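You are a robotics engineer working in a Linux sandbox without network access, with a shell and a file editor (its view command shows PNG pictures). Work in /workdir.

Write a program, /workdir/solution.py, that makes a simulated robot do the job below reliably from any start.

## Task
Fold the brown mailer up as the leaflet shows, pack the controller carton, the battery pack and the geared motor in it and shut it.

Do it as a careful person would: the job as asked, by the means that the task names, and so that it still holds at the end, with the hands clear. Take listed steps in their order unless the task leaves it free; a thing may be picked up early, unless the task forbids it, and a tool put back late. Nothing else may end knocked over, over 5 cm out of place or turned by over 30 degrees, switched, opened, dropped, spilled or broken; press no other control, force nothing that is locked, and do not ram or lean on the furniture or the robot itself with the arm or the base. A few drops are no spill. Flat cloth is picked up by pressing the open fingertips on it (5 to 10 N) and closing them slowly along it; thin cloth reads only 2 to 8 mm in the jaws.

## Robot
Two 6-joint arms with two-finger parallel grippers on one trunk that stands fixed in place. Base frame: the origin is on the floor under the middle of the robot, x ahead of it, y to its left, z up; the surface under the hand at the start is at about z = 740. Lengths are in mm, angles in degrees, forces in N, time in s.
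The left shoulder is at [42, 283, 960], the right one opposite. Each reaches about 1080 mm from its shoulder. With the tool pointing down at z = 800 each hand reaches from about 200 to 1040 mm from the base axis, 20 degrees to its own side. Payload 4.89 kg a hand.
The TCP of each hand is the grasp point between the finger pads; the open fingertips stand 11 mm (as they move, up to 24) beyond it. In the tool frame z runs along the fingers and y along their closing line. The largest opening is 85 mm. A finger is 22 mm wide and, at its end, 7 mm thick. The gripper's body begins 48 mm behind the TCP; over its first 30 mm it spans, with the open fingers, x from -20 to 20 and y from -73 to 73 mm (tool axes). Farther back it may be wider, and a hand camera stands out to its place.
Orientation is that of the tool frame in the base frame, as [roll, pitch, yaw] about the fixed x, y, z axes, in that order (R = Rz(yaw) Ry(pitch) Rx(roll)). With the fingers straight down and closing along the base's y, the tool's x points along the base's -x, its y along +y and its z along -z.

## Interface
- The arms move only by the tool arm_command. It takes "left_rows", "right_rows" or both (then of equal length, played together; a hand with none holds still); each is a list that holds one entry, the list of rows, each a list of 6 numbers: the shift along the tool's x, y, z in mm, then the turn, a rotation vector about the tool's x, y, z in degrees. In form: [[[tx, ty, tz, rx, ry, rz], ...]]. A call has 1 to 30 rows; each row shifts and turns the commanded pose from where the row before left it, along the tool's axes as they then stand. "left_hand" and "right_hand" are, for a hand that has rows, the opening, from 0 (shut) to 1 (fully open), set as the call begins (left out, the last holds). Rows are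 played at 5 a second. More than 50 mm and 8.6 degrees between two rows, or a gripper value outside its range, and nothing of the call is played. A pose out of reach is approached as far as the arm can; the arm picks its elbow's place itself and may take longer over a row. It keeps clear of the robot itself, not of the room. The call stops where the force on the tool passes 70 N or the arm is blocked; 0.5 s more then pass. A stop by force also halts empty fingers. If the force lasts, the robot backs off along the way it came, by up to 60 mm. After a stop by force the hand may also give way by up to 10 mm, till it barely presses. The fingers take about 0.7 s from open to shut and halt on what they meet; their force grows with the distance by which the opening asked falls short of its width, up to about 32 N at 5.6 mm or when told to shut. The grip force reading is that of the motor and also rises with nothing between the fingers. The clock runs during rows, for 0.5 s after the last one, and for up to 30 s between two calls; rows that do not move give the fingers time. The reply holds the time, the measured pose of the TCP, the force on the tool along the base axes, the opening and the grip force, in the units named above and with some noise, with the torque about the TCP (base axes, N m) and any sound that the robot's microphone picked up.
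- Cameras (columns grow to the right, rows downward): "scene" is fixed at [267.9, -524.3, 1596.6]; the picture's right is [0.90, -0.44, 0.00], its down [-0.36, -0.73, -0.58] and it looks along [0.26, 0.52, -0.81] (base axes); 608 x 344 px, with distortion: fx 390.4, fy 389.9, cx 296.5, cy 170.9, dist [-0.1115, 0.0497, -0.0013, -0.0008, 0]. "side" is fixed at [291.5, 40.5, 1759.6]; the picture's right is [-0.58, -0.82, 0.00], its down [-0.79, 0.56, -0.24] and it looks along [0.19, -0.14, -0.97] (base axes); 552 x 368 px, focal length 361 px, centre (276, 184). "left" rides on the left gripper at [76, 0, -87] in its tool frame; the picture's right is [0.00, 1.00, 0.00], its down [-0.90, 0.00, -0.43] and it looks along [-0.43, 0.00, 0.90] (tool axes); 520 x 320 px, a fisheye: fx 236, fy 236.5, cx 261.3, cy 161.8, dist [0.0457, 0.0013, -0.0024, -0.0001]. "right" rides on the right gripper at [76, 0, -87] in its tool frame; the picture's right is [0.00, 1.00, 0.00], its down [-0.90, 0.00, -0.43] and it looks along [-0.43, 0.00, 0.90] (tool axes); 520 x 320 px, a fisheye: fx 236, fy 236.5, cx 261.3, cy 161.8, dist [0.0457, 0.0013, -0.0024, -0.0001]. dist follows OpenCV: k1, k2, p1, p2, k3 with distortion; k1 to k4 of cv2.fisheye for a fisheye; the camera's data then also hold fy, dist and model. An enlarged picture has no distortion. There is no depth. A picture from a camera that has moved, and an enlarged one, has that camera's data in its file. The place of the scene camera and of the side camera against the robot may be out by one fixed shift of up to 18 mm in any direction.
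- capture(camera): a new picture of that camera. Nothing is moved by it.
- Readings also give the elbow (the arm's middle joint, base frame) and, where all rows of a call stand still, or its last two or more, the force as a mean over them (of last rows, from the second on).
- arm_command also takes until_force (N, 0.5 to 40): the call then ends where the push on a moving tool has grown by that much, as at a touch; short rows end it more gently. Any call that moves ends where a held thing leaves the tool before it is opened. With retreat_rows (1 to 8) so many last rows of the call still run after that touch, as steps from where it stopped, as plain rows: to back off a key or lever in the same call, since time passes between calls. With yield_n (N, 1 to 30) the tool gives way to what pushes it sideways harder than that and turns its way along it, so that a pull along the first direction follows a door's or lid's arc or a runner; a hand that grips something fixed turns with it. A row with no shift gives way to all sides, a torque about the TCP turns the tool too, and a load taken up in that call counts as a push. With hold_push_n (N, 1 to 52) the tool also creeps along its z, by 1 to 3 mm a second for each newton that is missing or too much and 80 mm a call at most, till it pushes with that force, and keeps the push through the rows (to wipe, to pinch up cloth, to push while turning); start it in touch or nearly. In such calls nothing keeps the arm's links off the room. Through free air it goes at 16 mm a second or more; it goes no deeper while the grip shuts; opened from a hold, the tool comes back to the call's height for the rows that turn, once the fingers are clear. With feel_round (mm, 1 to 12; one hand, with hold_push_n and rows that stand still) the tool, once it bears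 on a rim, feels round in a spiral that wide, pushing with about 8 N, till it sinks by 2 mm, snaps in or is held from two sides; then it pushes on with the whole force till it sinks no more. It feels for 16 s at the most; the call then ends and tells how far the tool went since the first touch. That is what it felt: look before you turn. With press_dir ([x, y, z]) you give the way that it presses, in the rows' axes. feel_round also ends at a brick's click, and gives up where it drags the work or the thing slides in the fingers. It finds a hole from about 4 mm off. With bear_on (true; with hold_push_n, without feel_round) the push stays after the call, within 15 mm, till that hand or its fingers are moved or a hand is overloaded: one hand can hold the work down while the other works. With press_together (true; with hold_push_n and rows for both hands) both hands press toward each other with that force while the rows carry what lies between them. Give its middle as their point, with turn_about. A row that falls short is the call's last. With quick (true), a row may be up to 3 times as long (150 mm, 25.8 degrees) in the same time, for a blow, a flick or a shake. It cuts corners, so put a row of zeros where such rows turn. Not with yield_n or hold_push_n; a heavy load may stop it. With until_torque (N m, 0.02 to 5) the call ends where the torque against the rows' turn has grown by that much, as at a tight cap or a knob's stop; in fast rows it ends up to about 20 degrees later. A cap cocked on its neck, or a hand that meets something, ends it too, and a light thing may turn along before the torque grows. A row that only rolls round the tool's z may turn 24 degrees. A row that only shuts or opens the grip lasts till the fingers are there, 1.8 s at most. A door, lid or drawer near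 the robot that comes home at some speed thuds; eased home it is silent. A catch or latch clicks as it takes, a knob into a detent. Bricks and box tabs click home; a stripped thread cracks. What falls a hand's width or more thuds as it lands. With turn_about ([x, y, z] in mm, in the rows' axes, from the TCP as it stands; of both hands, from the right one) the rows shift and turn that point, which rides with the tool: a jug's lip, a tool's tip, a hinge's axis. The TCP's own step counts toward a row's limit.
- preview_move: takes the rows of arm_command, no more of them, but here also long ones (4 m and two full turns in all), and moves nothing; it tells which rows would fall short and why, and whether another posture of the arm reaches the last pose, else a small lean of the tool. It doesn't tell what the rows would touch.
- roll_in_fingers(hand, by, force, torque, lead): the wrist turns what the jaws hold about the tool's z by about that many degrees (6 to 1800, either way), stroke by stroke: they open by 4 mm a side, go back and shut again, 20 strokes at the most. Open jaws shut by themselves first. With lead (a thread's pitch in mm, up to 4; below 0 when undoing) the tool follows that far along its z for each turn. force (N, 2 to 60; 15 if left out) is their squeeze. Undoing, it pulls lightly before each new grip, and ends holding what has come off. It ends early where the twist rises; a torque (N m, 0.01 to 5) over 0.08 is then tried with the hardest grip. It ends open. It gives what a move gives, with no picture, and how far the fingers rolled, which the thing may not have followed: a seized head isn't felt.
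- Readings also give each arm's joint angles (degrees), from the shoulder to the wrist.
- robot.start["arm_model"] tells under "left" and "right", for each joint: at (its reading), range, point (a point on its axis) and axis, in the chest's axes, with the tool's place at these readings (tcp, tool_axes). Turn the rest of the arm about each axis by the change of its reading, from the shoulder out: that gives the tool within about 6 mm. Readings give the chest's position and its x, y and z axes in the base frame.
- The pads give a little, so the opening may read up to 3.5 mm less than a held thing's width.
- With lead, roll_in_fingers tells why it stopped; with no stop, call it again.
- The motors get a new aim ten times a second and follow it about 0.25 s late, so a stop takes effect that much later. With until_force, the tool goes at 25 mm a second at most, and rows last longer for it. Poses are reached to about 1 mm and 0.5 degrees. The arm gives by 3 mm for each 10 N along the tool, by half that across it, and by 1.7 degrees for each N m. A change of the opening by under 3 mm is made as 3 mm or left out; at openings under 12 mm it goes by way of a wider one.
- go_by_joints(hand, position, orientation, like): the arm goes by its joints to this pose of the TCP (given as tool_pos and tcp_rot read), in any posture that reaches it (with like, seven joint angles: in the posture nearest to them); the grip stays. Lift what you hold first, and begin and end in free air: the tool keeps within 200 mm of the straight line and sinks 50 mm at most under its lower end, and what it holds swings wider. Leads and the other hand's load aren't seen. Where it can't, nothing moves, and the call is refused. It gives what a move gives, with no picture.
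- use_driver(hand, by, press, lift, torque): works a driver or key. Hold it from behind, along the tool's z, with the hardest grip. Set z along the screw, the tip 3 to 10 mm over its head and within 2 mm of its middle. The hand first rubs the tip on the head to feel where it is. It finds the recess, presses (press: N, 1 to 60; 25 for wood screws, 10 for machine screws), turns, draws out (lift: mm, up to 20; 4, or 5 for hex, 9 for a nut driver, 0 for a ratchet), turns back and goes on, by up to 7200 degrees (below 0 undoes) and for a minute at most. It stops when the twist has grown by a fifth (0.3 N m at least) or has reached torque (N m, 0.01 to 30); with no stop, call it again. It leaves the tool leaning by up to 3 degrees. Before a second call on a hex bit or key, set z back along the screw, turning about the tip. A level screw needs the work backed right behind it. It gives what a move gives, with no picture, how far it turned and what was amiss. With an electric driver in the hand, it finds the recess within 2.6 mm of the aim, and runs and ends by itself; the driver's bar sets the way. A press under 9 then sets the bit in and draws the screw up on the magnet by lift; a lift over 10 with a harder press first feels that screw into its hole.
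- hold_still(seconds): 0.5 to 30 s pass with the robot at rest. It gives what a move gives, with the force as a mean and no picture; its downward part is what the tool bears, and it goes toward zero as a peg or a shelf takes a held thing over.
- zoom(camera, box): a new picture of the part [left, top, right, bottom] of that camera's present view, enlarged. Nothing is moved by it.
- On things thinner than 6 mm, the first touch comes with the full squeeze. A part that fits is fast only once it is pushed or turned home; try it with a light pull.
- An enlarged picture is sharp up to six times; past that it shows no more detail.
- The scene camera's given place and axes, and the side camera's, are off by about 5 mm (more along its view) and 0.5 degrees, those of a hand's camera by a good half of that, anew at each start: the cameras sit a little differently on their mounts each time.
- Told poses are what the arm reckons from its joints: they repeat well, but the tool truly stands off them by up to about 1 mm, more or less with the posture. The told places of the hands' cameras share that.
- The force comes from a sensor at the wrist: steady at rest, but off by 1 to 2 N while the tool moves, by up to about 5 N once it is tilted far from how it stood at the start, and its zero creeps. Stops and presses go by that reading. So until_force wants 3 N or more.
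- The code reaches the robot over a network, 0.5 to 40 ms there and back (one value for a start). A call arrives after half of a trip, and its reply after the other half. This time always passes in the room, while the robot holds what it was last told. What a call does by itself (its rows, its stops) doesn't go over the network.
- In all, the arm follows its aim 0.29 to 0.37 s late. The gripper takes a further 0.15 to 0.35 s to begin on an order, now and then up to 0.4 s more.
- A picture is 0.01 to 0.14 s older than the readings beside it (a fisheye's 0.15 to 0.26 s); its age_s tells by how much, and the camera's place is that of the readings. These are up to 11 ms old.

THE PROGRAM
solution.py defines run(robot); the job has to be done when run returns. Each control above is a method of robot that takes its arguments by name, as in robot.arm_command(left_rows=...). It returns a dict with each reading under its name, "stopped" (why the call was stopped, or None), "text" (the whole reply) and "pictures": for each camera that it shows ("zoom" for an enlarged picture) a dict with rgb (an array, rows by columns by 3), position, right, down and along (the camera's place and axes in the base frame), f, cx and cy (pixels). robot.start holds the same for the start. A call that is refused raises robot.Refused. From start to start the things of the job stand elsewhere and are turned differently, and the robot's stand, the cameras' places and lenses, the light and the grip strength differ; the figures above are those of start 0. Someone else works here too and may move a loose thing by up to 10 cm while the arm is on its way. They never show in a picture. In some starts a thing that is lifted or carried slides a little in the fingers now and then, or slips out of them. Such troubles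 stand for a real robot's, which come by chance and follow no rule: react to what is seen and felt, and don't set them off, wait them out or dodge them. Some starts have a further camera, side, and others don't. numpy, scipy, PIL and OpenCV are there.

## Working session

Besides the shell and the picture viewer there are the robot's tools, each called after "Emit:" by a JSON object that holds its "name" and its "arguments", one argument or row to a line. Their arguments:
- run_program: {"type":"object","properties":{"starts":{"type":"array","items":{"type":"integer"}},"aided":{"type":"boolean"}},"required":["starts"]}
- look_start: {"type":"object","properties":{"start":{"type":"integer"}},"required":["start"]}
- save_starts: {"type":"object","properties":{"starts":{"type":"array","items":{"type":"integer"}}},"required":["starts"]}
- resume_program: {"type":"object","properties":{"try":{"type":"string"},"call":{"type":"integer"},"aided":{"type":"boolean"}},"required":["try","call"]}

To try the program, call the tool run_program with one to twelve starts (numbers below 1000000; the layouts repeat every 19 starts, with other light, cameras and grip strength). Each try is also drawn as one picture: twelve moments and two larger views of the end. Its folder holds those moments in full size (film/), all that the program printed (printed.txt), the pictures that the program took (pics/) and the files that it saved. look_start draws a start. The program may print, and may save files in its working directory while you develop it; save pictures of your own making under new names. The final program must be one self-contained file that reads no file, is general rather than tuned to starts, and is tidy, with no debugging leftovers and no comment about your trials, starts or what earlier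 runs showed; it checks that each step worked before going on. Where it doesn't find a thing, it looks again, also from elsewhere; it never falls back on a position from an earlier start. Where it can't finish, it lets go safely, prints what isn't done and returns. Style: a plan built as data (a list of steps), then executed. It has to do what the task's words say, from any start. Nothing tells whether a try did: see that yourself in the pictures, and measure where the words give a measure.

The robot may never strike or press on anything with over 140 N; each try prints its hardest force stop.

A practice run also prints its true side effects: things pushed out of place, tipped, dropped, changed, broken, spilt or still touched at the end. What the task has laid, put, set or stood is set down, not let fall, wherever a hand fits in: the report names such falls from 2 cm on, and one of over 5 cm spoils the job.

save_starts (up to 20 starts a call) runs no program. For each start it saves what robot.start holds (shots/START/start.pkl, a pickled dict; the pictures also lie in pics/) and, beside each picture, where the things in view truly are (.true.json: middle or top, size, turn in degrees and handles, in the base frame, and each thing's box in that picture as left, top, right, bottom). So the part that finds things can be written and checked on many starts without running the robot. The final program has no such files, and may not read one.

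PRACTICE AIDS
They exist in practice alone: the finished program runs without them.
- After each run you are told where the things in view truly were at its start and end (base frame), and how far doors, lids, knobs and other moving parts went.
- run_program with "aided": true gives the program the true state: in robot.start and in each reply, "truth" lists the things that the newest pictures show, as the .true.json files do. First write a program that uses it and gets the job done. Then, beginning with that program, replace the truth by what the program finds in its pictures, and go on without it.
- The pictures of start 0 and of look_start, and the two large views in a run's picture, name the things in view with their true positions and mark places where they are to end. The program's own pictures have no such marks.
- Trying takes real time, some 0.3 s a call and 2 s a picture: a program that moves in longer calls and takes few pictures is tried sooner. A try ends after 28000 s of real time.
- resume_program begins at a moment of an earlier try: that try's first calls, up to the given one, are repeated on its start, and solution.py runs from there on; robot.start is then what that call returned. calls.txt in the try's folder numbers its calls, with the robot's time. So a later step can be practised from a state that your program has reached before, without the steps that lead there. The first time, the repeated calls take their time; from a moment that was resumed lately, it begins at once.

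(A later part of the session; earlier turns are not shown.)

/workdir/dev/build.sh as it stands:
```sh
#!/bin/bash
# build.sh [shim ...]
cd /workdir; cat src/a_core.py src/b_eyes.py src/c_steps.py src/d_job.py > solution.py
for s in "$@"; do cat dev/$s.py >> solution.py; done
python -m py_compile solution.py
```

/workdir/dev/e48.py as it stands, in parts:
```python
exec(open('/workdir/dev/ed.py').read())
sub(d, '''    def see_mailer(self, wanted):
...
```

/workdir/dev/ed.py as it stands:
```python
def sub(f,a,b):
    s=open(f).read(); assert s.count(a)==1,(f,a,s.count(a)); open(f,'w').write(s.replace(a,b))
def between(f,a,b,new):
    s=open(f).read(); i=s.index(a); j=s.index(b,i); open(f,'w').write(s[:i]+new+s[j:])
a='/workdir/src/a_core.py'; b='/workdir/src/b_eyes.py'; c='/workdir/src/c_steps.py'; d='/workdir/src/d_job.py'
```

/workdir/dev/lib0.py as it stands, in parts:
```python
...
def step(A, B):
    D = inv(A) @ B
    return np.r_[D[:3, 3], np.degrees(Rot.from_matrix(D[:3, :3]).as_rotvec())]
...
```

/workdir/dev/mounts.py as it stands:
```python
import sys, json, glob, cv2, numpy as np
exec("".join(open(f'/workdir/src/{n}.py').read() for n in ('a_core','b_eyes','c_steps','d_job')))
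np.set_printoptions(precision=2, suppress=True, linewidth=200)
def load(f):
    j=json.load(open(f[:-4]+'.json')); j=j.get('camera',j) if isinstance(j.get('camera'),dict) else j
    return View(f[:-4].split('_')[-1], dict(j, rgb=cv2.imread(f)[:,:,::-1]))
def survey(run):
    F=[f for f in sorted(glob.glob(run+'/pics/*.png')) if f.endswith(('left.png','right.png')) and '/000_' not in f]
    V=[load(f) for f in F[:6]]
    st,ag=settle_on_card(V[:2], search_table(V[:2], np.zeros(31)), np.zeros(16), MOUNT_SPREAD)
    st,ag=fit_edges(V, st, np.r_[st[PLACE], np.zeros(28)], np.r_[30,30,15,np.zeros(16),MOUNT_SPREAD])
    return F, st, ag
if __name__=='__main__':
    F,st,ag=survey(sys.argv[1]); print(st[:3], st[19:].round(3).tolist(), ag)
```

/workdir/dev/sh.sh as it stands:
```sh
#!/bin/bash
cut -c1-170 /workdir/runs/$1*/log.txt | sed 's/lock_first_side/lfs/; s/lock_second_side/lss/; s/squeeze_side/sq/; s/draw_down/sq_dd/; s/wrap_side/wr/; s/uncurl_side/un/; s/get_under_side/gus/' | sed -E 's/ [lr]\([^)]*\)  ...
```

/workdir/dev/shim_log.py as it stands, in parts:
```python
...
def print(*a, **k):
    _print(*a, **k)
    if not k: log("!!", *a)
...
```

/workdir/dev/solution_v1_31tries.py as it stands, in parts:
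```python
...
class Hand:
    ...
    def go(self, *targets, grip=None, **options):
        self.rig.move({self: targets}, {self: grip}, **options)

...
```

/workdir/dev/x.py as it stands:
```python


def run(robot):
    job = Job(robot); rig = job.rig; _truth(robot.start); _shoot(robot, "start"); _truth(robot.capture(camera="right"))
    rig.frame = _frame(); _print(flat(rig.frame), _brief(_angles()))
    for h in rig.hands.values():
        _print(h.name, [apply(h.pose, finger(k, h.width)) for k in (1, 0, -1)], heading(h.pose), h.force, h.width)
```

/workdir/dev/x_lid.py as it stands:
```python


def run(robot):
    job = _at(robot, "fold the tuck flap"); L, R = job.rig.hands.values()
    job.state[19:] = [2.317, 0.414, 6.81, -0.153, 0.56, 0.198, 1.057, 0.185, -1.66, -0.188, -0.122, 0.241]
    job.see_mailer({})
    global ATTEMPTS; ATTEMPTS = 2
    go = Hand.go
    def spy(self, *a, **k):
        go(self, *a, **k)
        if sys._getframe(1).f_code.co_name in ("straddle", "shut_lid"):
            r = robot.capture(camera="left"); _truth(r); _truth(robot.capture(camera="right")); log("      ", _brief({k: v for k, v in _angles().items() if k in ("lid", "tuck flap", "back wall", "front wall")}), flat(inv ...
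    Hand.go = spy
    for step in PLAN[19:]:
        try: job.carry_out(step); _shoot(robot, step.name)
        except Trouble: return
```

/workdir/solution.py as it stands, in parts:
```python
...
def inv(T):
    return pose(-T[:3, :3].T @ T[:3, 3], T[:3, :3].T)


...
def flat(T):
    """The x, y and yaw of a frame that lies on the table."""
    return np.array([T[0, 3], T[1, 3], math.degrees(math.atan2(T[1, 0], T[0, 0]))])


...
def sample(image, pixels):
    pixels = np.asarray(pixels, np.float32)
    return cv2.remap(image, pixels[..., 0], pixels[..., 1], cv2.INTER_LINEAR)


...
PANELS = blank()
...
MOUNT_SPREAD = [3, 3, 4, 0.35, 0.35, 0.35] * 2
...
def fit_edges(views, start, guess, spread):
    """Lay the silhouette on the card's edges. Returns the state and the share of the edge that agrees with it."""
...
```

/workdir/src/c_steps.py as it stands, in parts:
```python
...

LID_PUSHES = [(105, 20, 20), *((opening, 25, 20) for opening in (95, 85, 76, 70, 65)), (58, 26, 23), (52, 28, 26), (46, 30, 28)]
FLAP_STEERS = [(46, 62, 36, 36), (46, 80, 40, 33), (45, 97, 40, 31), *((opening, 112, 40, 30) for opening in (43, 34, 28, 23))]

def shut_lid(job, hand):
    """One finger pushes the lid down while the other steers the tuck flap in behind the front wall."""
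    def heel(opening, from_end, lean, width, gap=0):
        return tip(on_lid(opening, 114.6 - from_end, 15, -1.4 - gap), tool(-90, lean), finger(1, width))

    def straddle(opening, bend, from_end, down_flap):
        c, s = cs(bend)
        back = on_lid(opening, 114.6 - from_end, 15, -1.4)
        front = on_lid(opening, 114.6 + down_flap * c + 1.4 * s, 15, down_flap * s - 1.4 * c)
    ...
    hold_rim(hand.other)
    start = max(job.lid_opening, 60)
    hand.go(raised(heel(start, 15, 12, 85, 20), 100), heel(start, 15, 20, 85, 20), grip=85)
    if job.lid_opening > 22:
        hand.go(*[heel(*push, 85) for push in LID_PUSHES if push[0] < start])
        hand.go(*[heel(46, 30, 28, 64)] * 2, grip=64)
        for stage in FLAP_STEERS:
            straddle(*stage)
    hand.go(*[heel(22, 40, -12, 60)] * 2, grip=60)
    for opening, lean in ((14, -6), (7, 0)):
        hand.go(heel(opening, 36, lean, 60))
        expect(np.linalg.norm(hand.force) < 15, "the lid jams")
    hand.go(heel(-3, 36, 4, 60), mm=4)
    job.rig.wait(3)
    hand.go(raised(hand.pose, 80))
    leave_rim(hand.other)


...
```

Emit:
{"name": "resume_program", "arguments": {
  "try": "097_start731020",
  "call": 390,
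  "aided": true
}}

```text
start 731020: the program ran to its end; ended at 676 s after 3 calls; force stops 0; side effects: kit mailer lid is still touched; kit mailer flap is still touched; kit mailer right side is still touched; kit mailer right roll is still touched; picture: runs/101_start731020/film.png
truly, at the start (base frame, mm): brown mailer middle [481.0, 49.0, 741.0], turned -126.0 degrees; controller carton middle [640.0, -241.0, 749.0], turned -90.0 degrees; brown mailer inside top [484.0, 47.0, 743.0], turned -126.0 degrees; battery pack middle [524.0, 345.0, 749.0], turned 177.0 degrees; geared motor middle [618.0, 357.0, 749.0], turned 171.0 degrees; brown mailer tuck flap middle [697.0, -108.0, 741.0], turned to -0.0 degrees (shut 90.0, open 0.0); brown mailer right lid wing middle [566.0, -143.0, 741.0], turned to 0.0 degrees (shut 90.0, open 0.0); brown mailer lid middle [628.0, -57.0, 741.0], turned to -0.0 degrees (shut 90.0, open 0.0); leaflet middle [899.0, -30.0, 873.0], turned -90.0 degrees; brown mailer right back ear middle [485.0, -98.0, 741.0], turned to 0.0 degrees (shut 90.0, open 0.0); brown mailer left lid wing middle [690.0, 28.0, 741.0], turned to 0.0 degrees (shut 90.0, open 0.0); brown mailer back wall middle [555.0, -4.0, 741.0], turned to -0.0 degrees (shut 90.0, open 0.0); brown mailer left front ear middle [476.0, 196.0, 741.0], turned to -0.0 degrees (shut 90.0, open 0.0); brown mailer left inner wall middle [596.0, 209.0, 741.0], turned to 0.0 degrees (shut 90.0, open 0.0); brown mailer left wall top middle [576.0, 180.0, 741.0], turned to 0.0 degrees (shut 90.0, open 0.0); brown mailer left back ear middle [622.0, 91.0, 741.0], turned to 0.0 degrees (shut 90.0, open 0.0)
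truly, at the end (base frame, mm): brown mailer middle [455.0, 36.0, 741.0], turned -93.0 degrees; controller carton middle [455.0, -11.0, 752.0], turned -4.0 degrees; geared motor middle [456.0, 44.0, 752.0], turned 177.0 degrees; brown mailer tuck flap middle [392.0, 39.0, 831.0], turned to 80.3 degrees (shut 90.0, open 0.0); brown mailer right lid wing middle [445.0, -46.0, 809.0], turned to 89.4 degrees (shut 90.0, open 0.0); brown mailer right wall top middle [450.0, -53.0, 806.0], turned to 92.9 degrees (shut 90.0, open 0.0); brown mailer lid middle [460.0, 36.0, 831.0], turned to 64.0 degrees (shut 90.0, open 0.0); brown mailer right outer wall middle [450.0, -57.0, 774.0], turned to 90.4 degrees (shut 90.0, open 0.0); brown mailer right inner wall middle [450.0, -50.0, 774.0], turned to 86.5 degrees (shut 90.0, open 0.0); brown mailer front wall middle [395.0, 39.0, 774.0], turned to 89.4 degrees (shut 90.0, open 0.0); brown mailer left lid wing middle [453.0, 119.0, 809.0], turned to 88.7 degrees (shut 90.0, open 0.0); brown mailer left wall top middle [459.0, 126.0, 806.0], turned to 91.9 degrees (shut 90.0, open 0.0); brown mailer left inner wall middle [459.0, 122.0, 774.0], turned to 87.5 degrees (shut 90.0, open 0.0); brown mailer left outer wall middle [459.0, 130.0, 774.0], turned to 89.6 degrees (shut 90.0, open 0.0); brown mailer back wall middle [513.0, 33.0, 774.0], turned to 91.2 degrees (shut 90.0, open 0.0)
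truly, parts that move: brown mailer tuck flap turns from 90 (shut) to 0 (open) degrees: -0 at the start, -0 to 112.1 on the way, 80.3 at the end; brown mailer right lid wing turns from 90 (shut) to 0 (open) degrees: 0 at the start, 0 to 89.4 on the way, 89.4 at the end; brown mailer lid turns from 90 (shut) to 0 (open) degrees: -0 at the start, -0 to 64 on the way, 64 at the end; brown mailer right back ear turns from 90 (shut) to 0 (open) degrees: 0 at the start, 0 to 0 on the way, 0 at the end; brown mailer left lid wing turns from 90 (shut) to 0 (open) degrees: 0 at the start, 0 to 88.7 on the way, 88.7 at the end; brown mailer back wall turns from 90 (shut) to 0 (open) degrees: -0 at the start, -0 to 91.2 on the way, 91.2 at the end; brown mailer left front ear turns from 90 (shut) to 0 (open) degrees: -0 at the start, -0 to -0 on the way, -0 at the end; brown mailer left inner wall turns from 90 (shut) to 0 (open) degrees: 0 at the start, 0 to 87.5 on the way, 87.5 at the end
start bw=91 fw=89 liw=88 llw=89 low=90 lwt=92 l=64 rfe=90 riw=86 rlw=89 row=90 rwt=93 tf=80
[455.  36.  -3.] bw=91 fw=89 liw=88 llw=89 low=90 lwt=92 l=64 rfe=90 riw=86 rlw=89 row=90 rwt=93 tf=80
left [array([-8.8, 15.5, 97.2]), array([-38.5,  15.6,  90.7]), array([-68.2,  15.7,  84.2])] -90.30000000000001 [2.1 1.  2. ] 60.8
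right [array([-24.9,  97.8,  64.6]), array([-24.9,  97.8,  64.6]), array([-24.9,  97.8,  64.6])] -90.00000000000001 [-3.1  1.9 23.9] 0.0
```

```bash
cd /workdir && python - <<'EOF'
from PIL import Image
import glob
ims=[Image.open(x) for r in ('100','101') for x in sorted(glob.glob(f'/workdir/runs/{r}_start731020/pics/*.png')) if x.endswith(('left.png','right.png'))]
print(len(ims))
W=Image.new('RGB',(1040,640))
for i,im in enumerate(ims[-4:]): W.paste(im,((i%2)*520,(i//2)*320))
W.resize((1300,800)).save('/tmp/v.png')
EOF
```

```text
4
```

View /tmp/v.png

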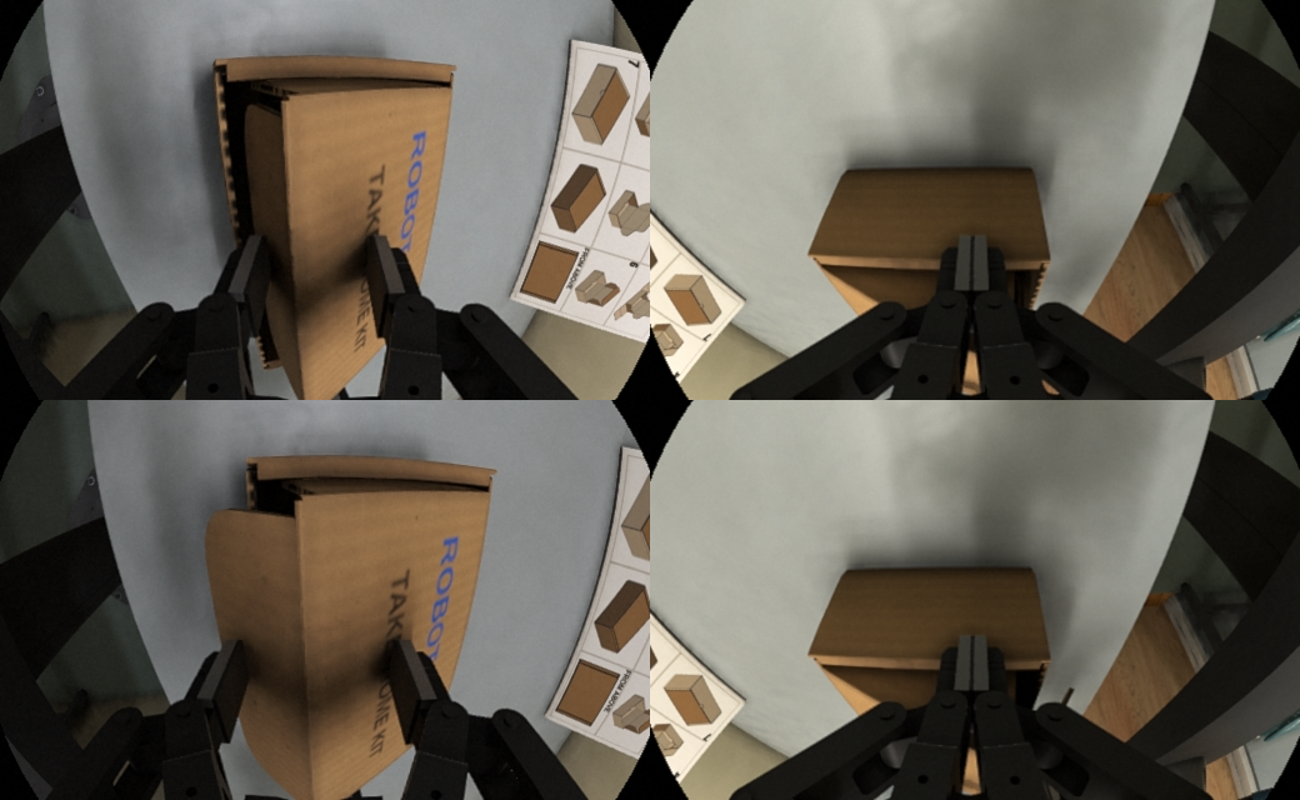

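```bash
cd /workdir && cat > dev/e49.py <<'EOF'
exec(open('/workdir/dev/ed.py').read())
between(c, 'LID_PUSHES = ', 'def shut_lid', '''LID_PUSHES = [(105, 20, 20), (95, 25, 20), (85, 25, 20), (76, 25, 20), (70, 25, 20), (65, 25, 20),
              (58, 26, 23), (52, 28, 26), (46, 30, 28)]
FLAP_STEERS = [(46, 62, 36, 36), (46, 80, 40, 33), (45, 97, 40, 31), (43, 112, 40, 30), (34, 112, 40, 30),
               (28, 112, 40, 30), (23, 112, 40, 30), (17, 109, 40, 26)]


''')
sub(c, '''    hand.go(*[heel(22, 40, -12, 60)] * 2, grip=60)
    for opening, lean in ((14, -6), (7, 0)):
''', '''    hand.go(*[heel(15, 40, -12, 60)] * 2, grip=60)
    for opening, lean in ((11, -6), (6, 0)):
''')
EOF
python dev/e49.py; cp dev/x_lid.py dev/x.py; dev/build.sh shim_log shim_eyes shim_at x
```

```text
(no output)
```

Emit:
{"name": "resume_program", "arguments": {
  "try": "097_start731020",
  "call": 377,
  "aided": true
}}

```text
start 731020: the program ran to its end; ended at 706 s after 74 calls; force stops 0; side effects: none; picture: runs/102_start731020/film.png
truly, at the start (base frame, mm): brown mailer middle [481.0, 49.0, 741.0], turned -126.0 degrees; controller carton middle [640.0, -241.0, 749.0], turned -90.0 degrees; brown mailer inside top [484.0, 47.0, 743.0], turned -126.0 degrees; battery pack middle [524.0, 345.0, 749.0], turned 177.0 degrees; geared motor middle [618.0, 357.0, 749.0], turned 171.0 degrees; brown mailer tuck flap middle [697.0, -108.0, 741.0], turned to -0.0 degrees (shut 90.0, open 0.0); brown mailer right lid wing middle [566.0, -143.0, 741.0], turned to 0.0 degrees (shut 90.0, open 0.0); brown mailer lid middle [628.0, -57.0, 741.0], turned to -0.0 degrees (shut 90.0, open 0.0); leaflet middle [899.0, -30.0, 873.0], turned -90.0 degrees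; brown mailer right back ear middle [485.0, -98.0, 741.0], turned to 0.0 degrees (shut 90.0, open 0.0); brown mailer left lid wing middle [690.0, 28.0, 741.0], turned to 0.0 degrees (shut 90.0, open 0.0); brown mailer back wall middle [555.0, -4.0, 741.0], turned to -0.0 degrees (shut 90.0, open 0.0); brown mailer left front ear middle [476.0, 196.0, 741.0], turned to -0.0 degrees (shut 90.0, open 0.0); brown mailer left inner wall middle [596.0, 209.0, 741.0], turned to 0.0 degrees (shut 90.0, open 0.0); brown mailer left wall top middle [576.0, 180.0, 741.0], turned to 0.0 degrees (shut 90.0, open 0.0); brown mailer left back ear middle [622.0, 91.0, 741.0], turned to 0.0 degrees (shut 90.0, open 0.0)
truly, at the end (base frame, mm): brown mailer middle [455.0, 36.0, 741.0], turned -93.0 degrees; controller carton middle [455.0, -11.0, 752.0], turned -4.0 degrees; geared motor middle [457.0, 44.0, 752.0], turned 177.0 degrees; brown mailer right wall top middle [450.0, -54.0, 806.0], turned to 92.9 degrees (shut 90.0, open 0.0); brown mailer left wall top middle [459.0, 126.0, 806.0], turned to 91.8 degrees (shut 90.0, open 0.0); brown mailer right lid wing middle [452.0, -46.0, 780.0], turned to 89.3 degrees (shut 90.0, open 0.0); brown mailer left lid wing middle [460.0, 118.0, 780.0], turned to 89.1 degrees (shut 90.0, open 0.0); brown mailer right outer wall middle [450.0, -57.0, 774.0], turned to 89.6 degrees (shut 90.0, open 0.0); brown mailer left outer wall middle [459.0, 130.0, 774.0], turned to 89.6 degrees (shut 90.0, open 0.0); brown mailer right inner wall middle [451.0, -50.0, 774.0], turned to 86.5 degrees (shut 90.0, open 0.0); brown mailer left inner wall middle [459.0, 123.0, 774.0], turned to 87.5 degrees (shut 90.0, open 0.0); brown mailer lid middle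 [455.0, 36.0, 804.0], turned to 91.2 degrees (shut 90.0, open 0.0); brown mailer back wall middle [513.0, 33.0, 774.0], turned to 91.1 degrees (shut 90.0, open 0.0); brown mailer front wall middle [396.0, 39.0, 774.0], turned to 89.3 degrees (shut 90.0, open 0.0); brown mailer tuck flap middle [399.0, 39.0, 773.0], turned to 88.4 degrees (shut 90.0, open 0.0)
truly, parts that move: brown mailer tuck flap turns from 90 (shut) to 0 (open) degrees: -0 at the start, -0 to 112.2 on the way, 88.4 at the end; brown mailer right lid wing turns from 90 (shut) to 0 (open) degrees: 0 at the start, 0 to 89.4 on the way, 89.3 at the end; brown mailer lid turns from 90 (shut) to 0 (open) degrees: -0 at the start, -16.1 to 91.2 on the way, 91.2 at the end; brown mailer right back ear turns from 90 (shut) to 0 (open) degrees: 0 at the start, 0 to 0 on the way, 0 at the end; brown mailer left lid wing turns from 90 (shut) to 0 (open) degrees: 0 at the start, 0 to 89.1 on the way, 89.1 at the end; brown mailer back wall turns from 90 (shut) to 0 (open) degrees: -0 at the start, -0 to 91.2 on the way, 91.1 at the end; brown mailer left front ear turns from 90 (shut) to 0 (open) degrees: -0 at the start, -0 to 89.5 on the way, 89.5 at the end; brown mailer left inner wall turns from 90 (shut) to 0 (open) degrees: 0 at the start, 0 to 87.5 on the way, 87.5 at the end
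shut the lid bw=91 fw=89 lfe=90 liw=88 llw=89 low=90 lwt=92 l=91 rfe=90 riw=86 rlw=89 row=90 rwt=93 tf=88
press the lid home bw=91 fw=89 lfe=90 liw=88 llw=89 low=90 lwt=92 l=91 rfe=90 riw=86 rlw=89 row=90 rwt=93 tf=88
```

```bash
cd /workdir && dev/sh.sh 102 '.' | cut -c1-150 | sed -n 20,44p
```

```text
       bw=91 fw=90 l=44 tf=111 [0.5 0.2 0.2]
677 spy:1506 L(-22,15,106) F-1,0,3 w43.6 | l=53
       bw=91 fw=90 l=53 tf=112 [0.5 0.2 0.2]
678 spy:1506 L(-25,15,97) w43.6 | l=59 rfe=90 tf=112
       bw=91 fw=90 l=59 tf=112 [0.5 0.2 0.2]
679 spy:1506 L(-28,15,89) F-1,-1,3 w43.9 | l=64
       bw=91 fw=90 l=64 tf=112 [0.5 0.2 0.2]
680 spy:1506 L(-31,15,83) F-1,1,3 w44.5 | l=69 tf=108
       bw=91 fw=90 l=69 tf=108 [0.5 0.2 0.2]
681 spy:1506 L(-40,15,81) w60.5 | l=72 tf=102
       bw=91 fw=90 l=72 tf=102 [0.5 0.2 0.2]
682 spy:1506 L(-46,14,80) w60.5 | l=76 tf=100
       bw=91 fw=90 l=76 tf=100 [0.5 0.2 0.2]
683 spy:1506 L(-47,15,76) w59.9 | lfe=90 l=82 tf=97
       bw=91 fw=90 l=82 tf=97 [0.5 0.2 0.2]
685 spy:1506 L(-47,15,66) F1,0,4 w60.5 | l=91 tf=88
       bw=91 fw=89 l=91 tf=88 [0.5 0.2 0.2]
689 spy:1506 L(-47,15,146) w59.9 | 
       bw=91 fw=89 l=91 tf=88 [0.5 0.2 0.2]
691 spy:1506 R(-25,128,145) w0.0 | 
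693 stand_back:1229 L(-8,160,309) w0.0 R(9,160,309) w0.0 | 
   seen [455.4  36.   -3.1] bw=91 fw=90 lbe=87 lfe=87 liw=86 llw=88 low=90 lwt=93 l=91 rbe=87 rfe=87 riw=86 rlw=88 row=90 rwt=93 tf=88 ERR [ 0.4  0.  
== press the lid home
697 spy:1506 L(-46,-0,99) w0.0 | 
702 spy:1506 L(-45,-0,64) w0.0 | 
```

```bash
cd /workdir && dev/build.sh && awk 'length>120 {print FILENAME":"FNR": "length": "$0}' src/*.py
```

```text
src/b_eyes.py:31: 125:         self.evidence = cv2.resize((2.5 * self.card - 1.7) * self.usable, None, fx=0.5, fy=0.5, interpolation=cv2.INTER_AREA)
src/b_eyes.py:39: 125:         return np.column_stack([self.lens["f"] * x * scale + self.lens["cx"], self.lens["fy"] * y * scale + self.lens["cy"]])
src/b_eyes.py:82: 125: CREASES = [(parent, crease, np.cross(crease, Z) / np.linalg.norm(crease)) for parent, crease, _ in list(PANELS.values())[1:]]
src/b_eyes.py:110: 121:     masks = [silhouette(view.project(points, state[MOUNT[view.name]]) / 2 - 0.25, view.evidence.shape) for view in views]
src/b_eyes.py:143: 127:     covered = sample(mask, 3 * (pixels[:, None] + across[:, None] * np.array([[-2.2], [-0.7], [0.7], [2.2]]))) @ [1, 1, -1, -1]
src/c_steps.py:115: 126:     hand.go(*[swing(*at) for at in ((100, 25, 8), (110, 25, 16), (120, 22, 24), (128, 20, 30), (134, 18, 33), (139, 17, 35))])
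src/c_steps.py:207: 129:     job.see_mailer({f"{hand.name} outer wall": (48, 15), f"{hand.name} wall top": (12, 15), f"{hand.name} inner wall": (18, 15)})
src/c_steps.py:247: 122:     """Hold the side wall lightly, lean the hand until its body bears on the wall's top, and press till the tabs click."""
src/c_steps.py:466: 121:     """Push a part that has slipped into the mailer to its berth: by its side or, if no finger fits there, by its top."""
src/d_job.py:116: 122:                 self.state, agreement = fit_edges(views, self.state, guess, np.r_[30, 30, 15, np.zeros(16), MOUNT_SPREAD])
src/d_job.py:188: 122:         if step.subject in self.places and max(abs(flat(inv(self.places[step.subject]) @ self.mailer)) / (25, 25, 8)) > 1:
```

```bash
cd /workdir && cat > dev/e50.py <<'EOF'
exec(open('/workdir/dev/ed.py').read())
sub(b, "        self.evidence = cv2.resize((2.5 * self.card - 1.7) * self.usable, None, fx=0.5, fy=0.5, interpolation=cv2.INTER_AREA)",
"        evidence = (2.5 * self.card - 1.7) * self.usable\n        self.evidence = cv2.resize(evidence, None, fx=0.5, fy=0.5, interpolation=cv2.INTER_AREA)")
sub(b, '''        return np.column_stack([self.lens["f"] * x * scale + self.lens["cx"], self.lens["fy"] * y * scale + self.lens["cy"]])''',
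'''        return np.column_stack([self.lens["f"] * x * scale + self.lens["cx"],
                                self.lens["fy"] * y * scale + self.lens["cy"]])''')
sub(b, "np.linalg.norm(crease)) for parent, crease, _ in list(PANELS.values())[1:]]", "np.linalg.norm(crease))\n           for parent, crease, _ in list(PANELS.values())[1:]]")
sub(b, "view.evidence.shape) for view in views]", "view.evidence.shape)\n             for view in views]")
sub(b, "    covered = sample(mask, 3 * (pixels[:, None] + across[:, None] * np.array([[-2.2], [-0.7], [0.7], [2.2]]))) @ [1, 1, -1, -1]",
"    probes = pixels[:, None] + across[:, None] * np.array([[-2.2], [-0.7], [0.7], [2.2]])\n    covered = sample(mask, 3 * probes) @ [1, 1, -1, -1]")
sub(c, "(120, 22, 24), (128, 20, 30), (134, 18, 33), (139, 17, 35))])", "(120, 22, 24),\n                                    (128, 20, 30), (134, 18, 33), (139, 17, 35))])")
sub(c, '''(12, 15), f"{hand.name} inner wall": (18, 15)})''', '''(12, 15),
                    f"{hand.name} inner wall": (18, 15)})''')
sub(c, "Hold the side wall lightly, lean the hand until its body bears on the wall's top, and press till the tabs click.", "Hold the side wall lightly, lean the hand until its body bears on the wall's top, and press the tabs in.")
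sub(c, "Push a part that has slipped into the mailer to its berth: by its side or, if no finger fits there, by its top.", "Push a part that has slipped into the mailer to its berth: by its side or, where no finger fits, by its top.")
sub(d, "                self.state, agreement = fit_edges(views, self.state, guess, np.r_[30, 30, 15, np.zeros(16), MOUNT_SPREAD])",
"                spread = np.r_[30, 30, 15, np.zeros(16), MOUNT_SPREAD]\n                self.state, agreement = fit_edges(views, self.state, guess, spread)")
sub(d, '''        if step.subject in self.places and max(abs(flat(inv(self.places[step.subject]) @ self.mailer)) / (25, 25, 8)) > 1:
''', '''        goal = self.places.get(step.subject, self.mailer)
        if any(abs(flat(inv(goal) @ self.mailer)) > (25, 25, 8)):
''')
EOF
python dev/e50.py && dev/build.sh && awk 'length>120' solution.py | wc -l; python dev/mounts.py runs/097_start731020; cp solution.py dev/solution_v4.py
```

```text
0
[480.96  48.71 -36.13] [2.317, 0.414, 6.81, -0.153, 0.56, 0.198, 1.057, 0.185, -1.66, -0.188, -0.122, 0.241] 0.9955156950672646
```

Emit:
{"name": "run_program", "arguments": {
  "starts": [731024,731025,731026,731027,731028,731029,731030,731031,731032,731033,731034,731035]
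}}

```text
start 731024: the program ran to its end; ended at 708 s after 427 calls; force stops 0; side effects: none; picture: runs/103_start731024/film.png
truly, at the start (base frame, mm): brown mailer middle [385.0, 22.0, 741.0], turned -96.0 degrees; controller carton middle [288.0, -405.0, 749.0], turned -59.0 degrees; brown mailer inside top [389.0, 21.0, 743.0], turned -96.0 degrees; battery pack middle [252.0, 204.0, 749.0], turned 89.0 degrees; geared motor middle [421.0, 338.0, 749.0], turned -106.0 degrees; brown mailer right lid wing middle [554.0, -104.0, 741.0], turned to 0.0 degrees (shut 90.0, open 0.0); brown mailer right back ear middle [462.0, -104.0, 741.0], turned to 0.0 degrees (shut 90.0, open 0.0); brown mailer lid middle [566.0, 1.0, 741.0], turned to -0.0 degrees (shut 90.0, open 0.0); leaflet middle [787.0, -78.0, 873.0], turned -94.0 degrees; brown mailer back wall middle [476.0, 11.0, 741.0], turned to -0.0 degrees (shut 90.0, open 0.0); brown mailer tuck flap middle [651.0, -8.0, 741.0], turned to -0.0 degrees (shut 90.0, open 0.0); brown mailer right outer wall middle [371.0, -104.0, 741.0], turned to -0.0 degrees (shut 90.0, open 0.0); brown mailer right wall top middle [367.0, -139.0, 741.0], turned to 0.0 degrees (shut 90.0, open 0.0); brown mailer right inner wall middle [363.0, -174.0, 741.0], turned to 0.0 degrees (shut 90.0, open 0.0); brown mailer left lid wing middle [578.0, 107.0, 741.0], turned to 0.0 degrees (shut 90.0, open 0.0); brown mailer left back ear middle [488.0, 127.0, 741.0], turned to 0.0 degrees (shut 90.0, open 0.0)
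truly, at the end (base frame, mm): brown mailer middle [449.0, 14.0, 741.0], turned -94.0 degrees; controller carton middle [448.0, -34.0, 752.0], turned -5.0 degrees; brown mailer inside top [453.0, 14.0, 743.0], turned -94.0 degrees; battery pack middle [459.0, 69.0, 752.0], turned 177.0 degrees; geared motor middle [450.0, 24.0, 752.0], turned 176.0 degrees; brown mailer right wall top middle [444.0, -76.0, 806.0], turned to 92.9 degrees (shut 90.0, open 0.0); brown mailer left wall top middle [455.0, 104.0, 806.0], turned to 92.5 degrees (shut 90.0, open 0.0); brown mailer right lid wing middle [445.0, -68.0, 780.0], turned to 89.1 degrees (shut 90.0, open 0.0); brown mailer left lid wing middle [455.0, 96.0, 780.0], turned to 89.7 degrees (shut 90.0, open 0.0); brown mailer right outer wall middle [444.0, -79.0, 774.0], turned to 89.6 degrees (shut 90.0, open 0.0); brown mailer left outer wall middle [455.0, 108.0, 774.0], turned to 89.6 degrees (shut 90.0, open 0.0); brown mailer right inner wall middle [444.0, -72.0, 774.0], turned to 86.5 degrees (shut 90.0, open 0.0); brown mailer left inner wall middle [455.0, 100.0, 774.0], turned to 86.9 degrees (shut 90.0, open 0.0); brown mailer right back ear middle [476.0, -78.0, 772.0], turned to 89.5 degrees (shut 90.0, open 0.0); brown mailer left front ear middle [422.0, 106.0, 773.0], turned to 89.5 degrees (shut 90.0, open 0.0); brown mailer right front ear middle [411.0, -74.0, 773.0], turned to 89.5 degrees (shut 90.0, open 0.0)
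truly, parts that move: brown mailer right lid wing turns from 90 (shut) to 0 (open) degrees: 0 at the start, 0 to 152.6 on the way, 89.1 at the end; brown mailer right back ear turns from 90 (shut) to 0 (open) degrees: 0 at the start, -1.4 to 148.9 on the way, 89.5 at the end; brown mailer lid turns from 90 (shut) to 0 (open) degrees: -0 at the start, -54.4 to 91.3 on the way, 91.3 at the end; brown mailer back wall turns from 90 (shut) to 0 (open) degrees: -0 at the start, -0.2 to 135.7 on the way, 91 at the end; brown mailer tuck flap turns from 90 (shut) to 0 (open) degrees: -0 at the start, -33.2 to 111.5 on the way, 88.3 at the end; brown mailer right outer wall turns from 90 (shut) to 0 (open) degrees: -0 at the start, -0 to 90.4 on the way, 89.6 at the end; brown mailer right wall top turns from 90 (shut) to 0 (open) degrees: 0 at the start, 0 to 99.7 on the way, 92.9 at the end; brown mailer right inner wall turns from 90 (shut) to 0 (open) degrees: 0 at the start, 0 to 108.9 on the way, 86.5 at the end
pack the geared motor: the geared motor is not in the jaws
The mailer is packed and shut.

start 731025: the program ran to its end; ended at 657 s after 393 calls; force stops 0; side effects: none; picture: runs/103_start731025/film.png
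truly, at the start (base frame, mm): brown mailer middle [381.0, -74.0, 741.0], turned -90.0 degrees; controller carton middle [560.0, -345.0, 749.0], turned 125.0 degrees; brown mailer inside top [385.0, -74.0, 743.0], turned -90.0 degrees; battery pack middle [342.0, 295.0, 749.0], turned -75.0 degrees; geared motor middle [551.0, 264.0, 749.0], turned 178.0 degrees; brown mailer left inner wall middle [380.0, 123.0, 741.0], turned to 0.0 degrees (shut 90.0, open 0.0); brown mailer left lid wing middle [562.0, 34.0, 741.0], turned to 0.0 degrees (shut 90.0, open 0.0); brown mailer left back ear middle [471.0, 43.0, 741.0], turned to 0.0 degrees (shut 90.0, open 0.0); brown mailer left wall top middle [380.0, 88.0, 741.0], turned to 0.0 degrees (shut 90.0, open 0.0); brown mailer right lid wing middle [564.0, -179.0, 741.0], turned to 0.0 degrees (shut 90.0, open 0.0); leaflet middle [833.0, -64.0, 873.0], turned -91.0 degrees; brown mailer left outer wall middle [380.0, 52.0, 741.0], turned to -0.0 degrees (shut 90.0, open 0.0); brown mailer tuck flap middle [649.0, -72.0, 741.0], turned to -0.0 degrees (shut 90.0, open 0.0); brown mailer lid middle [563.0, -72.0, 741.0], turned to -0.0 degrees (shut 90.0, open 0.0); brown mailer right back ear middle [472.0, -189.0, 741.0], turned to 0.0 degrees (shut 90.0, open 0.0); brown mailer back wall middle [473.0, -73.0, 741.0], turned to -0.0 degrees (shut 90.0, open 0.0)
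truly, at the end (base frame, mm): brown mailer middle [452.0, -60.0, 741.0], turned -86.0 degrees; controller carton middle [455.0, -108.0, 752.0], turned -177.0 degrees; brown mailer inside top [456.0, -60.0, 743.0], turned -86.0 degrees; battery pack middle [457.0, -5.0, 752.0], turned 6.0 degrees; geared motor middle [455.0, -52.0, 752.0], turned -176.0 degrees; brown mailer right wall top middle [459.0, -150.0, 806.0], turned to 93.1 degrees (shut 90.0, open 0.0); brown mailer left wall top middle [446.0, 30.0, 806.0], turned to 91.9 degrees (shut 90.0, open 0.0); brown mailer right lid wing middle [459.0, -142.0, 780.0], turned to 89.1 degrees (shut 90.0, open 0.0); brown mailer left lid wing middle [447.0, 22.0, 780.0], turned to 89.1 degrees (shut 90.0, open 0.0); brown mailer right outer wall middle [459.0, -153.0, 774.0], turned to 89.6 degrees (shut 90.0, open 0.0); brown mailer right inner wall middle [459.0, -146.0, 774.0], turned to 86.3 degrees (shut 90.0, open 0.0); brown mailer left outer wall middle [446.0, 33.0, 774.0], turned to 89.6 degrees (shut 90.0, open 0.0); brown mailer right front ear middle [426.0, -152.0, 773.0], turned to 89.5 degrees (shut 90.0, open 0.0); brown mailer left inner wall middle [446.0, 26.0, 774.0], turned to 87.4 degrees (shut 90.0, open 0.0); brown mailer left back ear middle [478.0, 32.0, 772.0], turned to 89.5 degrees (shut 90.0, open 0.0); brown mailer right back ear middle [491.0, -148.0, 772.0], turned to 89.5 degrees (shut 90.0, open 0.0)
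truly, parts that move: brown mailer left inner wall turns from 90 (shut) to 0 (open) degrees: 0 at the start, 0 to 110.1 on the way, 87.4 at the end; brown mailer left lid wing turns from 90 (shut) to 0 (open) degrees: 0 at the start, 0 to 150.9 on the way, 89.1 at the end; brown mailer left back ear turns from 90 (shut) to 0 (open) degrees: 0 at the start, -1.8 to 148.7 on the way, 89.5 at the end; brown mailer left wall top turns from 90 (shut) to 0 (open) degrees: 0 at the start, 0 to 99 on the way, 91.9 at the end; brown mailer right lid wing turns from 90 (shut) to 0 (open) degrees: 0 at the start, -0.3 to 152.5 on the way, 89.1 at the end; brown mailer left outer wall turns from 90 (shut) to 0 (open) degrees: -0 at the start, -0.2 to 90.4 on the way, 89.6 at the end; brown mailer tuck flap turns from 90 (shut) to 0 (open) degrees: -0 at the start, -32.4 to 112.8 on the way, 88.3 at the end; brown mailer lid turns from 90 (shut) to 0 (open) degrees: -0 at the start, -55 to 91.3 on the way, 91.3 at the end
The mailer is packed and shut.

start 731026: the program ran to its end; ended at 733 s after 440 calls; force stops 0; side effects: none; picture: runs/103_start731026/film.png
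truly, at the start (base frame, mm): brown mailer middle [333.0, 34.0, 741.0], turned -70.0 degrees; controller carton middle [425.0, -404.0, 749.0], turned 143.0 degrees; brown mailer inside top [337.0, 35.0, 743.0], turned -70.0 degrees; battery pack middle [593.0, 305.0, 749.0], turned -45.0 degrees; geared motor middle [298.0, 370.0, 749.0], turned -154.0 degrees; leaflet middle [780.0, 31.0, 873.0], turned -92.0 degrees; brown mailer right lid wing middle [541.0, -3.0, 741.0], turned to 0.0 degrees (shut 90.0, open 0.0); brown mailer right inner wall middle [401.0, -151.0, 741.0], turned to 0.0 degrees (shut 90.0, open 0.0); brown mailer right back ear middle [458.0, -44.0, 741.0], turned to 0.0 degrees (shut 90.0, open 0.0); brown mailer left lid wing middle [468.0, 196.0, 741.0], turned to 0.0 degrees (shut 90.0, open 0.0); brown mailer right wall top middle [389.0, -118.0, 741.0], turned to 0.0 degrees (shut 90.0, open 0.0); brown mailer right outer wall middle [377.0, -84.0, 741.0], turned to -0.0 degrees (shut 90.0, open 0.0); brown mailer tuck flap middle [585.0, 126.0, 741.0], turned to -0.0 degrees (shut 90.0, open 0.0); brown mailer left back ear middle [378.0, 174.0, 741.0], turned to 0.0 degrees (shut 90.0, open 0.0); brown mailer lid middle [504.0, 96.0, 741.0], turned to -0.0 degrees (shut 90.0, open 0.0); brown mailer back wall middle [419.0, 66.0, 741.0], turned to -0.0 degrees (shut 90.0, open 0.0)
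truly, at the end (base frame, mm): brown mailer middle [452.0, 23.0, 741.0], turned -93.0 degrees; controller carton middle [448.0, -25.0, 752.0], turned 176.0 degrees; brown mailer inside top [456.0, 23.0, 743.0], turned -93.0 degrees; battery pack middle [459.0, 76.0, 752.0], turned -2.0 degrees; geared motor middle [453.0, 30.0, 752.0], turned 177.0 degrees; brown mailer right wall top middle [448.0, -67.0, 806.0], turned to 93.1 degrees (shut 90.0, open 0.0); brown mailer left wall top middle [456.0, 113.0, 806.0], turned to 92.1 degrees (shut 90.0, open 0.0); brown mailer right lid wing middle [449.0, -59.0, 780.0], turned to 89.1 degrees (shut 90.0, open 0.0); brown mailer left lid wing middle [456.0, 105.0, 780.0], turned to 89.1 degrees (shut 90.0, open 0.0); brown mailer right outer wall middle [448.0, -71.0, 774.0], turned to 89.6 degrees (shut 90.0, open 0.0); brown mailer left outer wall middle [456.0, 116.0, 774.0], turned to 89.6 degrees (shut 90.0, open 0.0); brown mailer right inner wall middle [448.0, -63.0, 774.0], turned to 86.2 degrees (shut 90.0, open 0.0); brown mailer left inner wall middle [456.0, 109.0, 774.0], turned to 87.3 degrees (shut 90.0, open 0.0); brown mailer right back ear middle [480.0, -69.0, 772.0], turned to 89.5 degrees (shut 90.0, open 0.0); brown mailer right front ear middle [415.0, -66.0, 773.0], turned to 89.5 degrees (shut 90.0, open 0.0); brown mailer left front ear middle [423.0, 114.0, 773.0], turned to 89.5 degrees (shut 90.0, open 0.0)
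truly, parts that move: brown mailer right lid wing turns from 90 (shut) to 0 (open) degrees: 0 at the start, 0 to 150.9 on the way, 89.1 at the end; brown mailer right inner wall turns from 90 (shut) to 0 (open) degrees: 0 at the start, 0 to 108.3 on the way, 86.2 at the end; brown mailer right back ear turns from 90 (shut) to 0 (open) degrees: 0 at the start, -2.4 to 147.5 on the way, 89.5 at the end; brown mailer left lid wing turns from 90 (shut) to 0 (open) degrees: 0 at the start, -0.9 to 153 on the way, 89.1 at the end; brown mailer right wall top turns from 90 (shut) to 0 (open) degrees: 0 at the start, 0 to 99.6 on the way, 93.1 at the end; brown mailer right outer wall turns from 90 (shut) to 0 (open) degrees: -0 at the start, -0.2 to 90.4 on the way, 89.6 at the end; brown mailer tuck flap turns from 90 (shut) to 0 (open) degrees: -0 at the start, -32.5 to 113.1 on the way, 88.2 at the end; brown mailer left back ear turns from 90 (shut) to 0 (open) degrees: 0 at the start, -1.2 to 147.3 on the way, 89.5 at the end
clear the way: the battery pack is not in the jaws
The mailer is packed and shut.

start 731027: the program ran to its end; ended at 742 s after 448 calls; force stops 0; side effects: none; picture: runs/103_start731027/film.png
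truly, at the start (base frame, mm): brown mailer middle [572.0, -88.0, 741.0], turned -75.0 degrees; controller carton middle [687.0, -423.0, 749.0], turned -174.0 degrees; brown mailer inside top [576.0, -87.0, 743.0], turned -75.0 degrees; battery pack middle [574.0, 381.0, 749.0], turned 36.0 degrees; geared motor middle [817.0, 127.0, 749.0], turned 99.0 degrees; brown mailer right inner wall middle [624.0, -278.0, 741.0], turned to 0.0 degrees (shut 90.0, open 0.0); brown mailer right wall top middle [615.0, -244.0, 741.0], turned to 0.0 degrees (shut 90.0, open 0.0); brown mailer right outer wall middle [605.0, -210.0, 741.0], turned to -0.0 degrees (shut 90.0, open 0.0); brown mailer right back ear middle [690.0, -176.0, 741.0], turned to 0.0 degrees (shut 90.0, open 0.0); brown mailer right front ear middle [516.0, -224.0, 741.0], turned to -0.0 degrees (shut 90.0, open 0.0); brown mailer right lid wing middle [775.0, -142.0, 741.0], turned to 0.0 degrees (shut 90.0, open 0.0); brown mailer left inner wall middle [519.0, 102.0, 741.0], turned to 0.0 degrees (shut 90.0, open 0.0); brown mailer back wall middle [660.0, -64.0, 741.0], turned to -0.0 degrees (shut 90.0, open 0.0); brown mailer left wall top middle [529.0, 68.0, 741.0], turned to 0.0 degrees (shut 90.0, open 0.0); brown mailer front wall middle [484.0, -112.0, 741.0], turned to 0.0 degrees (shut 90.0, open 0.0); brown mailer left outer wall middle [538.0, 33.0, 741.0], turned to -0.0 degrees (shut 90.0, open 0.0)
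truly, at the end (base frame, mm): brown mailer middle [520.0, -70.0, 741.0], turned -90.0 degrees; controller carton middle [521.0, -116.0, 752.0], turned 178.0 degrees; brown mailer inside top [524.0, -70.0, 743.0], turned -90.0 degrees; battery pack middle [527.0, -14.0, 752.0], turned 1.0 degrees; geared motor middle [526.0, -61.0, 752.0], turned 180.0 degrees; brown mailer right wall top middle [519.0, -160.0, 806.0], turned to 93.2 degrees (shut 90.0, open 0.0); brown mailer left wall top middle [521.0, 20.0, 806.0], turned to 92.5 degrees (shut 90.0, open 0.0); brown mailer right lid wing middle [520.0, -152.0, 780.0], turned to 89.1 degrees (shut 90.0, open 0.0); brown mailer left lid wing middle [521.0, 12.0, 780.0], turned to 89.1 degrees (shut 90.0, open 0.0); brown mailer right outer wall middle [519.0, -164.0, 774.0], turned to 89.6 degrees (shut 90.0, open 0.0); brown mailer left outer wall middle [521.0, 23.0, 774.0], turned to 89.6 degrees (shut 90.0, open 0.0); brown mailer right inner wall middle [519.0, -156.0, 774.0], turned to 86.2 degrees (shut 90.0, open 0.0); brown mailer left inner wall middle [521.0, 16.0, 774.0], turned to 86.8 degrees (shut 90.0, open 0.0); brown mailer right front ear middle [486.0, -160.0, 773.0], turned to 89.5 degrees (shut 90.0, open 0.0); brown mailer right back ear middle [551.0, -160.0, 772.0], turned to 89.5 degrees (shut 90.0, open 0.0); brown mailer left front ear middle [488.0, 20.0, 773.0], turned to 89.5 degrees (shut 90.0, open 0.0)
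truly, parts that move: brown mailer right inner wall turns from 90 (shut) to 0 (open) degrees: 0 at the start, 0 to 108.4 on the way, 86.2 at the end; brown mailer right wall top turns from 90 (shut) to 0 (open) degrees: 0 at the start, 0 to 99.7 on the way, 93.2 at the end; brown mailer right outer wall turns from 90 (shut) to 0 (open) degrees: -0 at the start, -0.1 to 90.4 on the way, 89.6 at the end; brown mailer right back ear turns from 90 (shut) to 0 (open) degrees: 0 at the start, 0 to 148.2 on the way, 89.5 at the end; brown mailer right front ear turns from 90 (shut) to 0 (open) degrees: -0 at the start, -7.6 to 151.1 on the way, 89.5 at the end; brown mailer right lid wing turns from 90 (shut) to 0 (open) degrees: 0 at the start, -0.3 to 151.2 on the way, 89.1 at the end; brown mailer left inner wall turns from 90 (shut) to 0 (open) degrees: 0 at the start, 0 to 110.5 on the way, 86.8 at the end; brown mailer back wall turns from 90 (shut) to 0 (open) degrees: -0 at the start, -0.9 to 134 on the way, 91.1 at the end
pack the battery pack: stopped in row 5 (left hand): the held thing left the tool; the commanded pose is now the measured one
pack the battery pack: the battery pack is not in the jaws
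The mailer is packed and shut.

start 731028: the program ran to its end; ended at 656 s after 387 calls; force stops 0; side effects: none; picture: runs/103_start731028/film.png
truly, at the start (base frame, mm): brown mailer middle [387.0, 27.0, 741.0], turned -78.0 degrees; controller carton middle [409.0, -316.0, 749.0], turned -175.0 degrees; brown mailer inside top [391.0, 28.0, 743.0], turned -78.0 degrees; battery pack middle [375.0, 325.0, 749.0], turned 152.0 degrees; geared motor middle [429.0, 425.0, 749.0], turned -87.0 degrees; brown mailer left lid wing middle [543.0, 169.0, 741.0], turned to 0.0 degrees (shut 90.0, open 0.0); brown mailer right back ear middle [499.0, -68.0, 741.0], turned to 0.0 degrees (shut 90.0, open 0.0); brown mailer right lid wing middle [587.0, -39.0, 741.0], turned to 0.0 degrees (shut 90.0, open 0.0); brown mailer left back ear middle [451.0, 160.0, 741.0], turned to 0.0 degrees (shut 90.0, open 0.0); brown mailer right wall top middle [421.0, -131.0, 741.0], turned to 0.0 degrees (shut 90.0, open 0.0); brown mailer right inner wall middle [428.0, -166.0, 741.0], turned to 0.0 degrees (shut 90.0, open 0.0); brown mailer left inner wall middle [347.0, 220.0, 741.0], turned to 0.0 degrees (shut 90.0, open 0.0); brown mailer right outer wall middle [413.0, -96.0, 741.0], turned to -0.0 degrees (shut 90.0, open 0.0); brown mailer left wall top middle [354.0, 186.0, 741.0], turned to 0.0 degrees (shut 90.0, open 0.0); brown mailer back wall middle [477.0, 46.0, 741.0], turned to -0.0 degrees (shut 90.0, open 0.0); brown mailer lid middle [565.0, 65.0, 741.0], turned to -0.0 degrees (shut 90.0, open 0.0)
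truly, at the end (base frame, mm): brown mailer middle [449.0, 15.0, 741.0], turned -91.0 degrees; controller carton middle [451.0, -32.0, 752.0], turned 178.0 degrees; brown mailer inside top [453.0, 15.0, 743.0], turned -91.0 degrees; battery pack middle [455.0, 69.0, 752.0], turned -180.0 degrees; geared motor middle [450.0, 22.0, 752.0], turned 0.0 degrees; brown mailer right wall top middle [448.0, -75.0, 806.0], turned to 92.9 degrees (shut 90.0, open 0.0); brown mailer left wall top middle [450.0, 105.0, 806.0], turned to 91.9 degrees (shut 90.0, open 0.0); brown mailer right lid wing middle [449.0, -67.0, 780.0], turned to 89.1 degrees (shut 90.0, open 0.0); brown mailer left lid wing middle [451.0, 98.0, 780.0], turned to 89.2 degrees (shut 90.0, open 0.0); brown mailer right outer wall middle [448.0, -78.0, 774.0], turned to 89.6 degrees (shut 90.0, open 0.0); brown mailer left outer wall middle [450.0, 109.0, 774.0], turned to 89.6 degrees (shut 90.0, open 0.0); brown mailer right inner wall middle [448.0, -71.0, 774.0], turned to 86.4 degrees (shut 90.0, open 0.0); brown mailer left inner wall middle [450.0, 102.0, 774.0], turned to 87.4 degrees (shut 90.0, open 0.0); brown mailer right front ear middle [415.0, -75.0, 773.0], turned to 89.5 degrees (shut 90.0, open 0.0); brown mailer right back ear middle [480.0, -75.0, 772.0], turned to 89.5 degrees (shut 90.0, open 0.0); brown mailer left front ear middle [417.0, 106.0, 773.0], turned to 89.5 degrees (shut 90.0, open 0.0)
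truly, parts that move: brown mailer left lid wing turns from 90 (shut) to 0 (open) degrees: 0 at the start, -0.3 to 154.3 on the way, 89.2 at the end; brown mailer right back ear turns from 90 (shut) to 0 (open) degrees: 0 at the start, -1 to 148.5 on the way, 89.5 at the end; brown mailer right lid wing turns from 90 (shut) to 0 (open) degrees: 0 at the start, -0.1 to 151.1 on the way, 89.1 at the end; brown mailer left back ear turns from 90 (shut) to 0 (open) degrees: 0 at the start, -1 to 147.1 on the way, 89.5 at the end; brown mailer right wall top turns from 90 (shut) to 0 (open) degrees: 0 at the start, 0 to 99.3 on the way, 92.9 at the end; brown mailer right inner wall turns from 90 (shut) to 0 (open) degrees: 0 at the start, 0 to 108.8 on the way, 86.4 at the end; brown mailer left inner wall turns from 90 (shut) to 0 (open) degrees: 0 at the start, 0 to 110.4 on the way, 87.4 at the end; brown mailer right outer wall turns from 90 (shut) to 0 (open) degrees: -0 at the start, -0.2 to 90.4 on the way, 89.6 at the end
The mailer is packed and shut.

start 731029: the program ran to its end; ended at 709 s after 427 calls; force stops 0; side effects: none; picture: runs/103_start731029/film.png
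truly, at the start (base frame, mm): brown mailer middle [507.0, -258.0, 741.0], turned -47.0 degrees; controller carton middle [551.0, -496.0, 749.0], turned 153.0 degrees; brown mailer inside top [510.0, -255.0, 743.0], turned -47.0 degrees; battery pack middle [558.0, 174.0, 749.0], turned 162.0 degrees; geared motor middle [470.0, 61.0, 749.0], turned 29.0 degrees; brown mailer right front ear middle [520.0, -404.0, 741.0], turned to -0.0 degrees (shut 90.0, open 0.0); brown mailer right outer wall middle [592.0, -350.0, 741.0], turned to -0.0 degrees (shut 90.0, open 0.0); brown mailer front wall middle [440.0, -319.0, 741.0], turned to 0.0 degrees (shut 90.0, open 0.0); brown mailer right wall top middle [617.0, -376.0, 741.0], turned to 0.0 degrees (shut 90.0, open 0.0); brown mailer right inner wall middle [641.0, -402.0, 741.0], turned to 0.0 degrees (shut 90.0, open 0.0); brown mailer left lid wing middle [568.0, -56.0, 741.0], turned to 0.0 degrees (shut 90.0, open 0.0); brown mailer left back ear middle [494.0, -111.0, 741.0], turned to 0.0 degrees (shut 90.0, open 0.0); brown mailer right back ear middle [652.0, -282.0, 741.0], turned to 0.0 degrees (shut 90.0, open 0.0); brown mailer tuck flap middle [703.0, -76.0, 741.0], turned to -0.0 degrees (shut 90.0, open 0.0); brown mailer lid middle [640.0, -134.0, 741.0], turned to -0.0 degrees (shut 90.0, open 0.0); brown mailer left front ear middle [362.0, -233.0, 741.0], turned to -0.0 degrees (shut 90.0, open 0.0)
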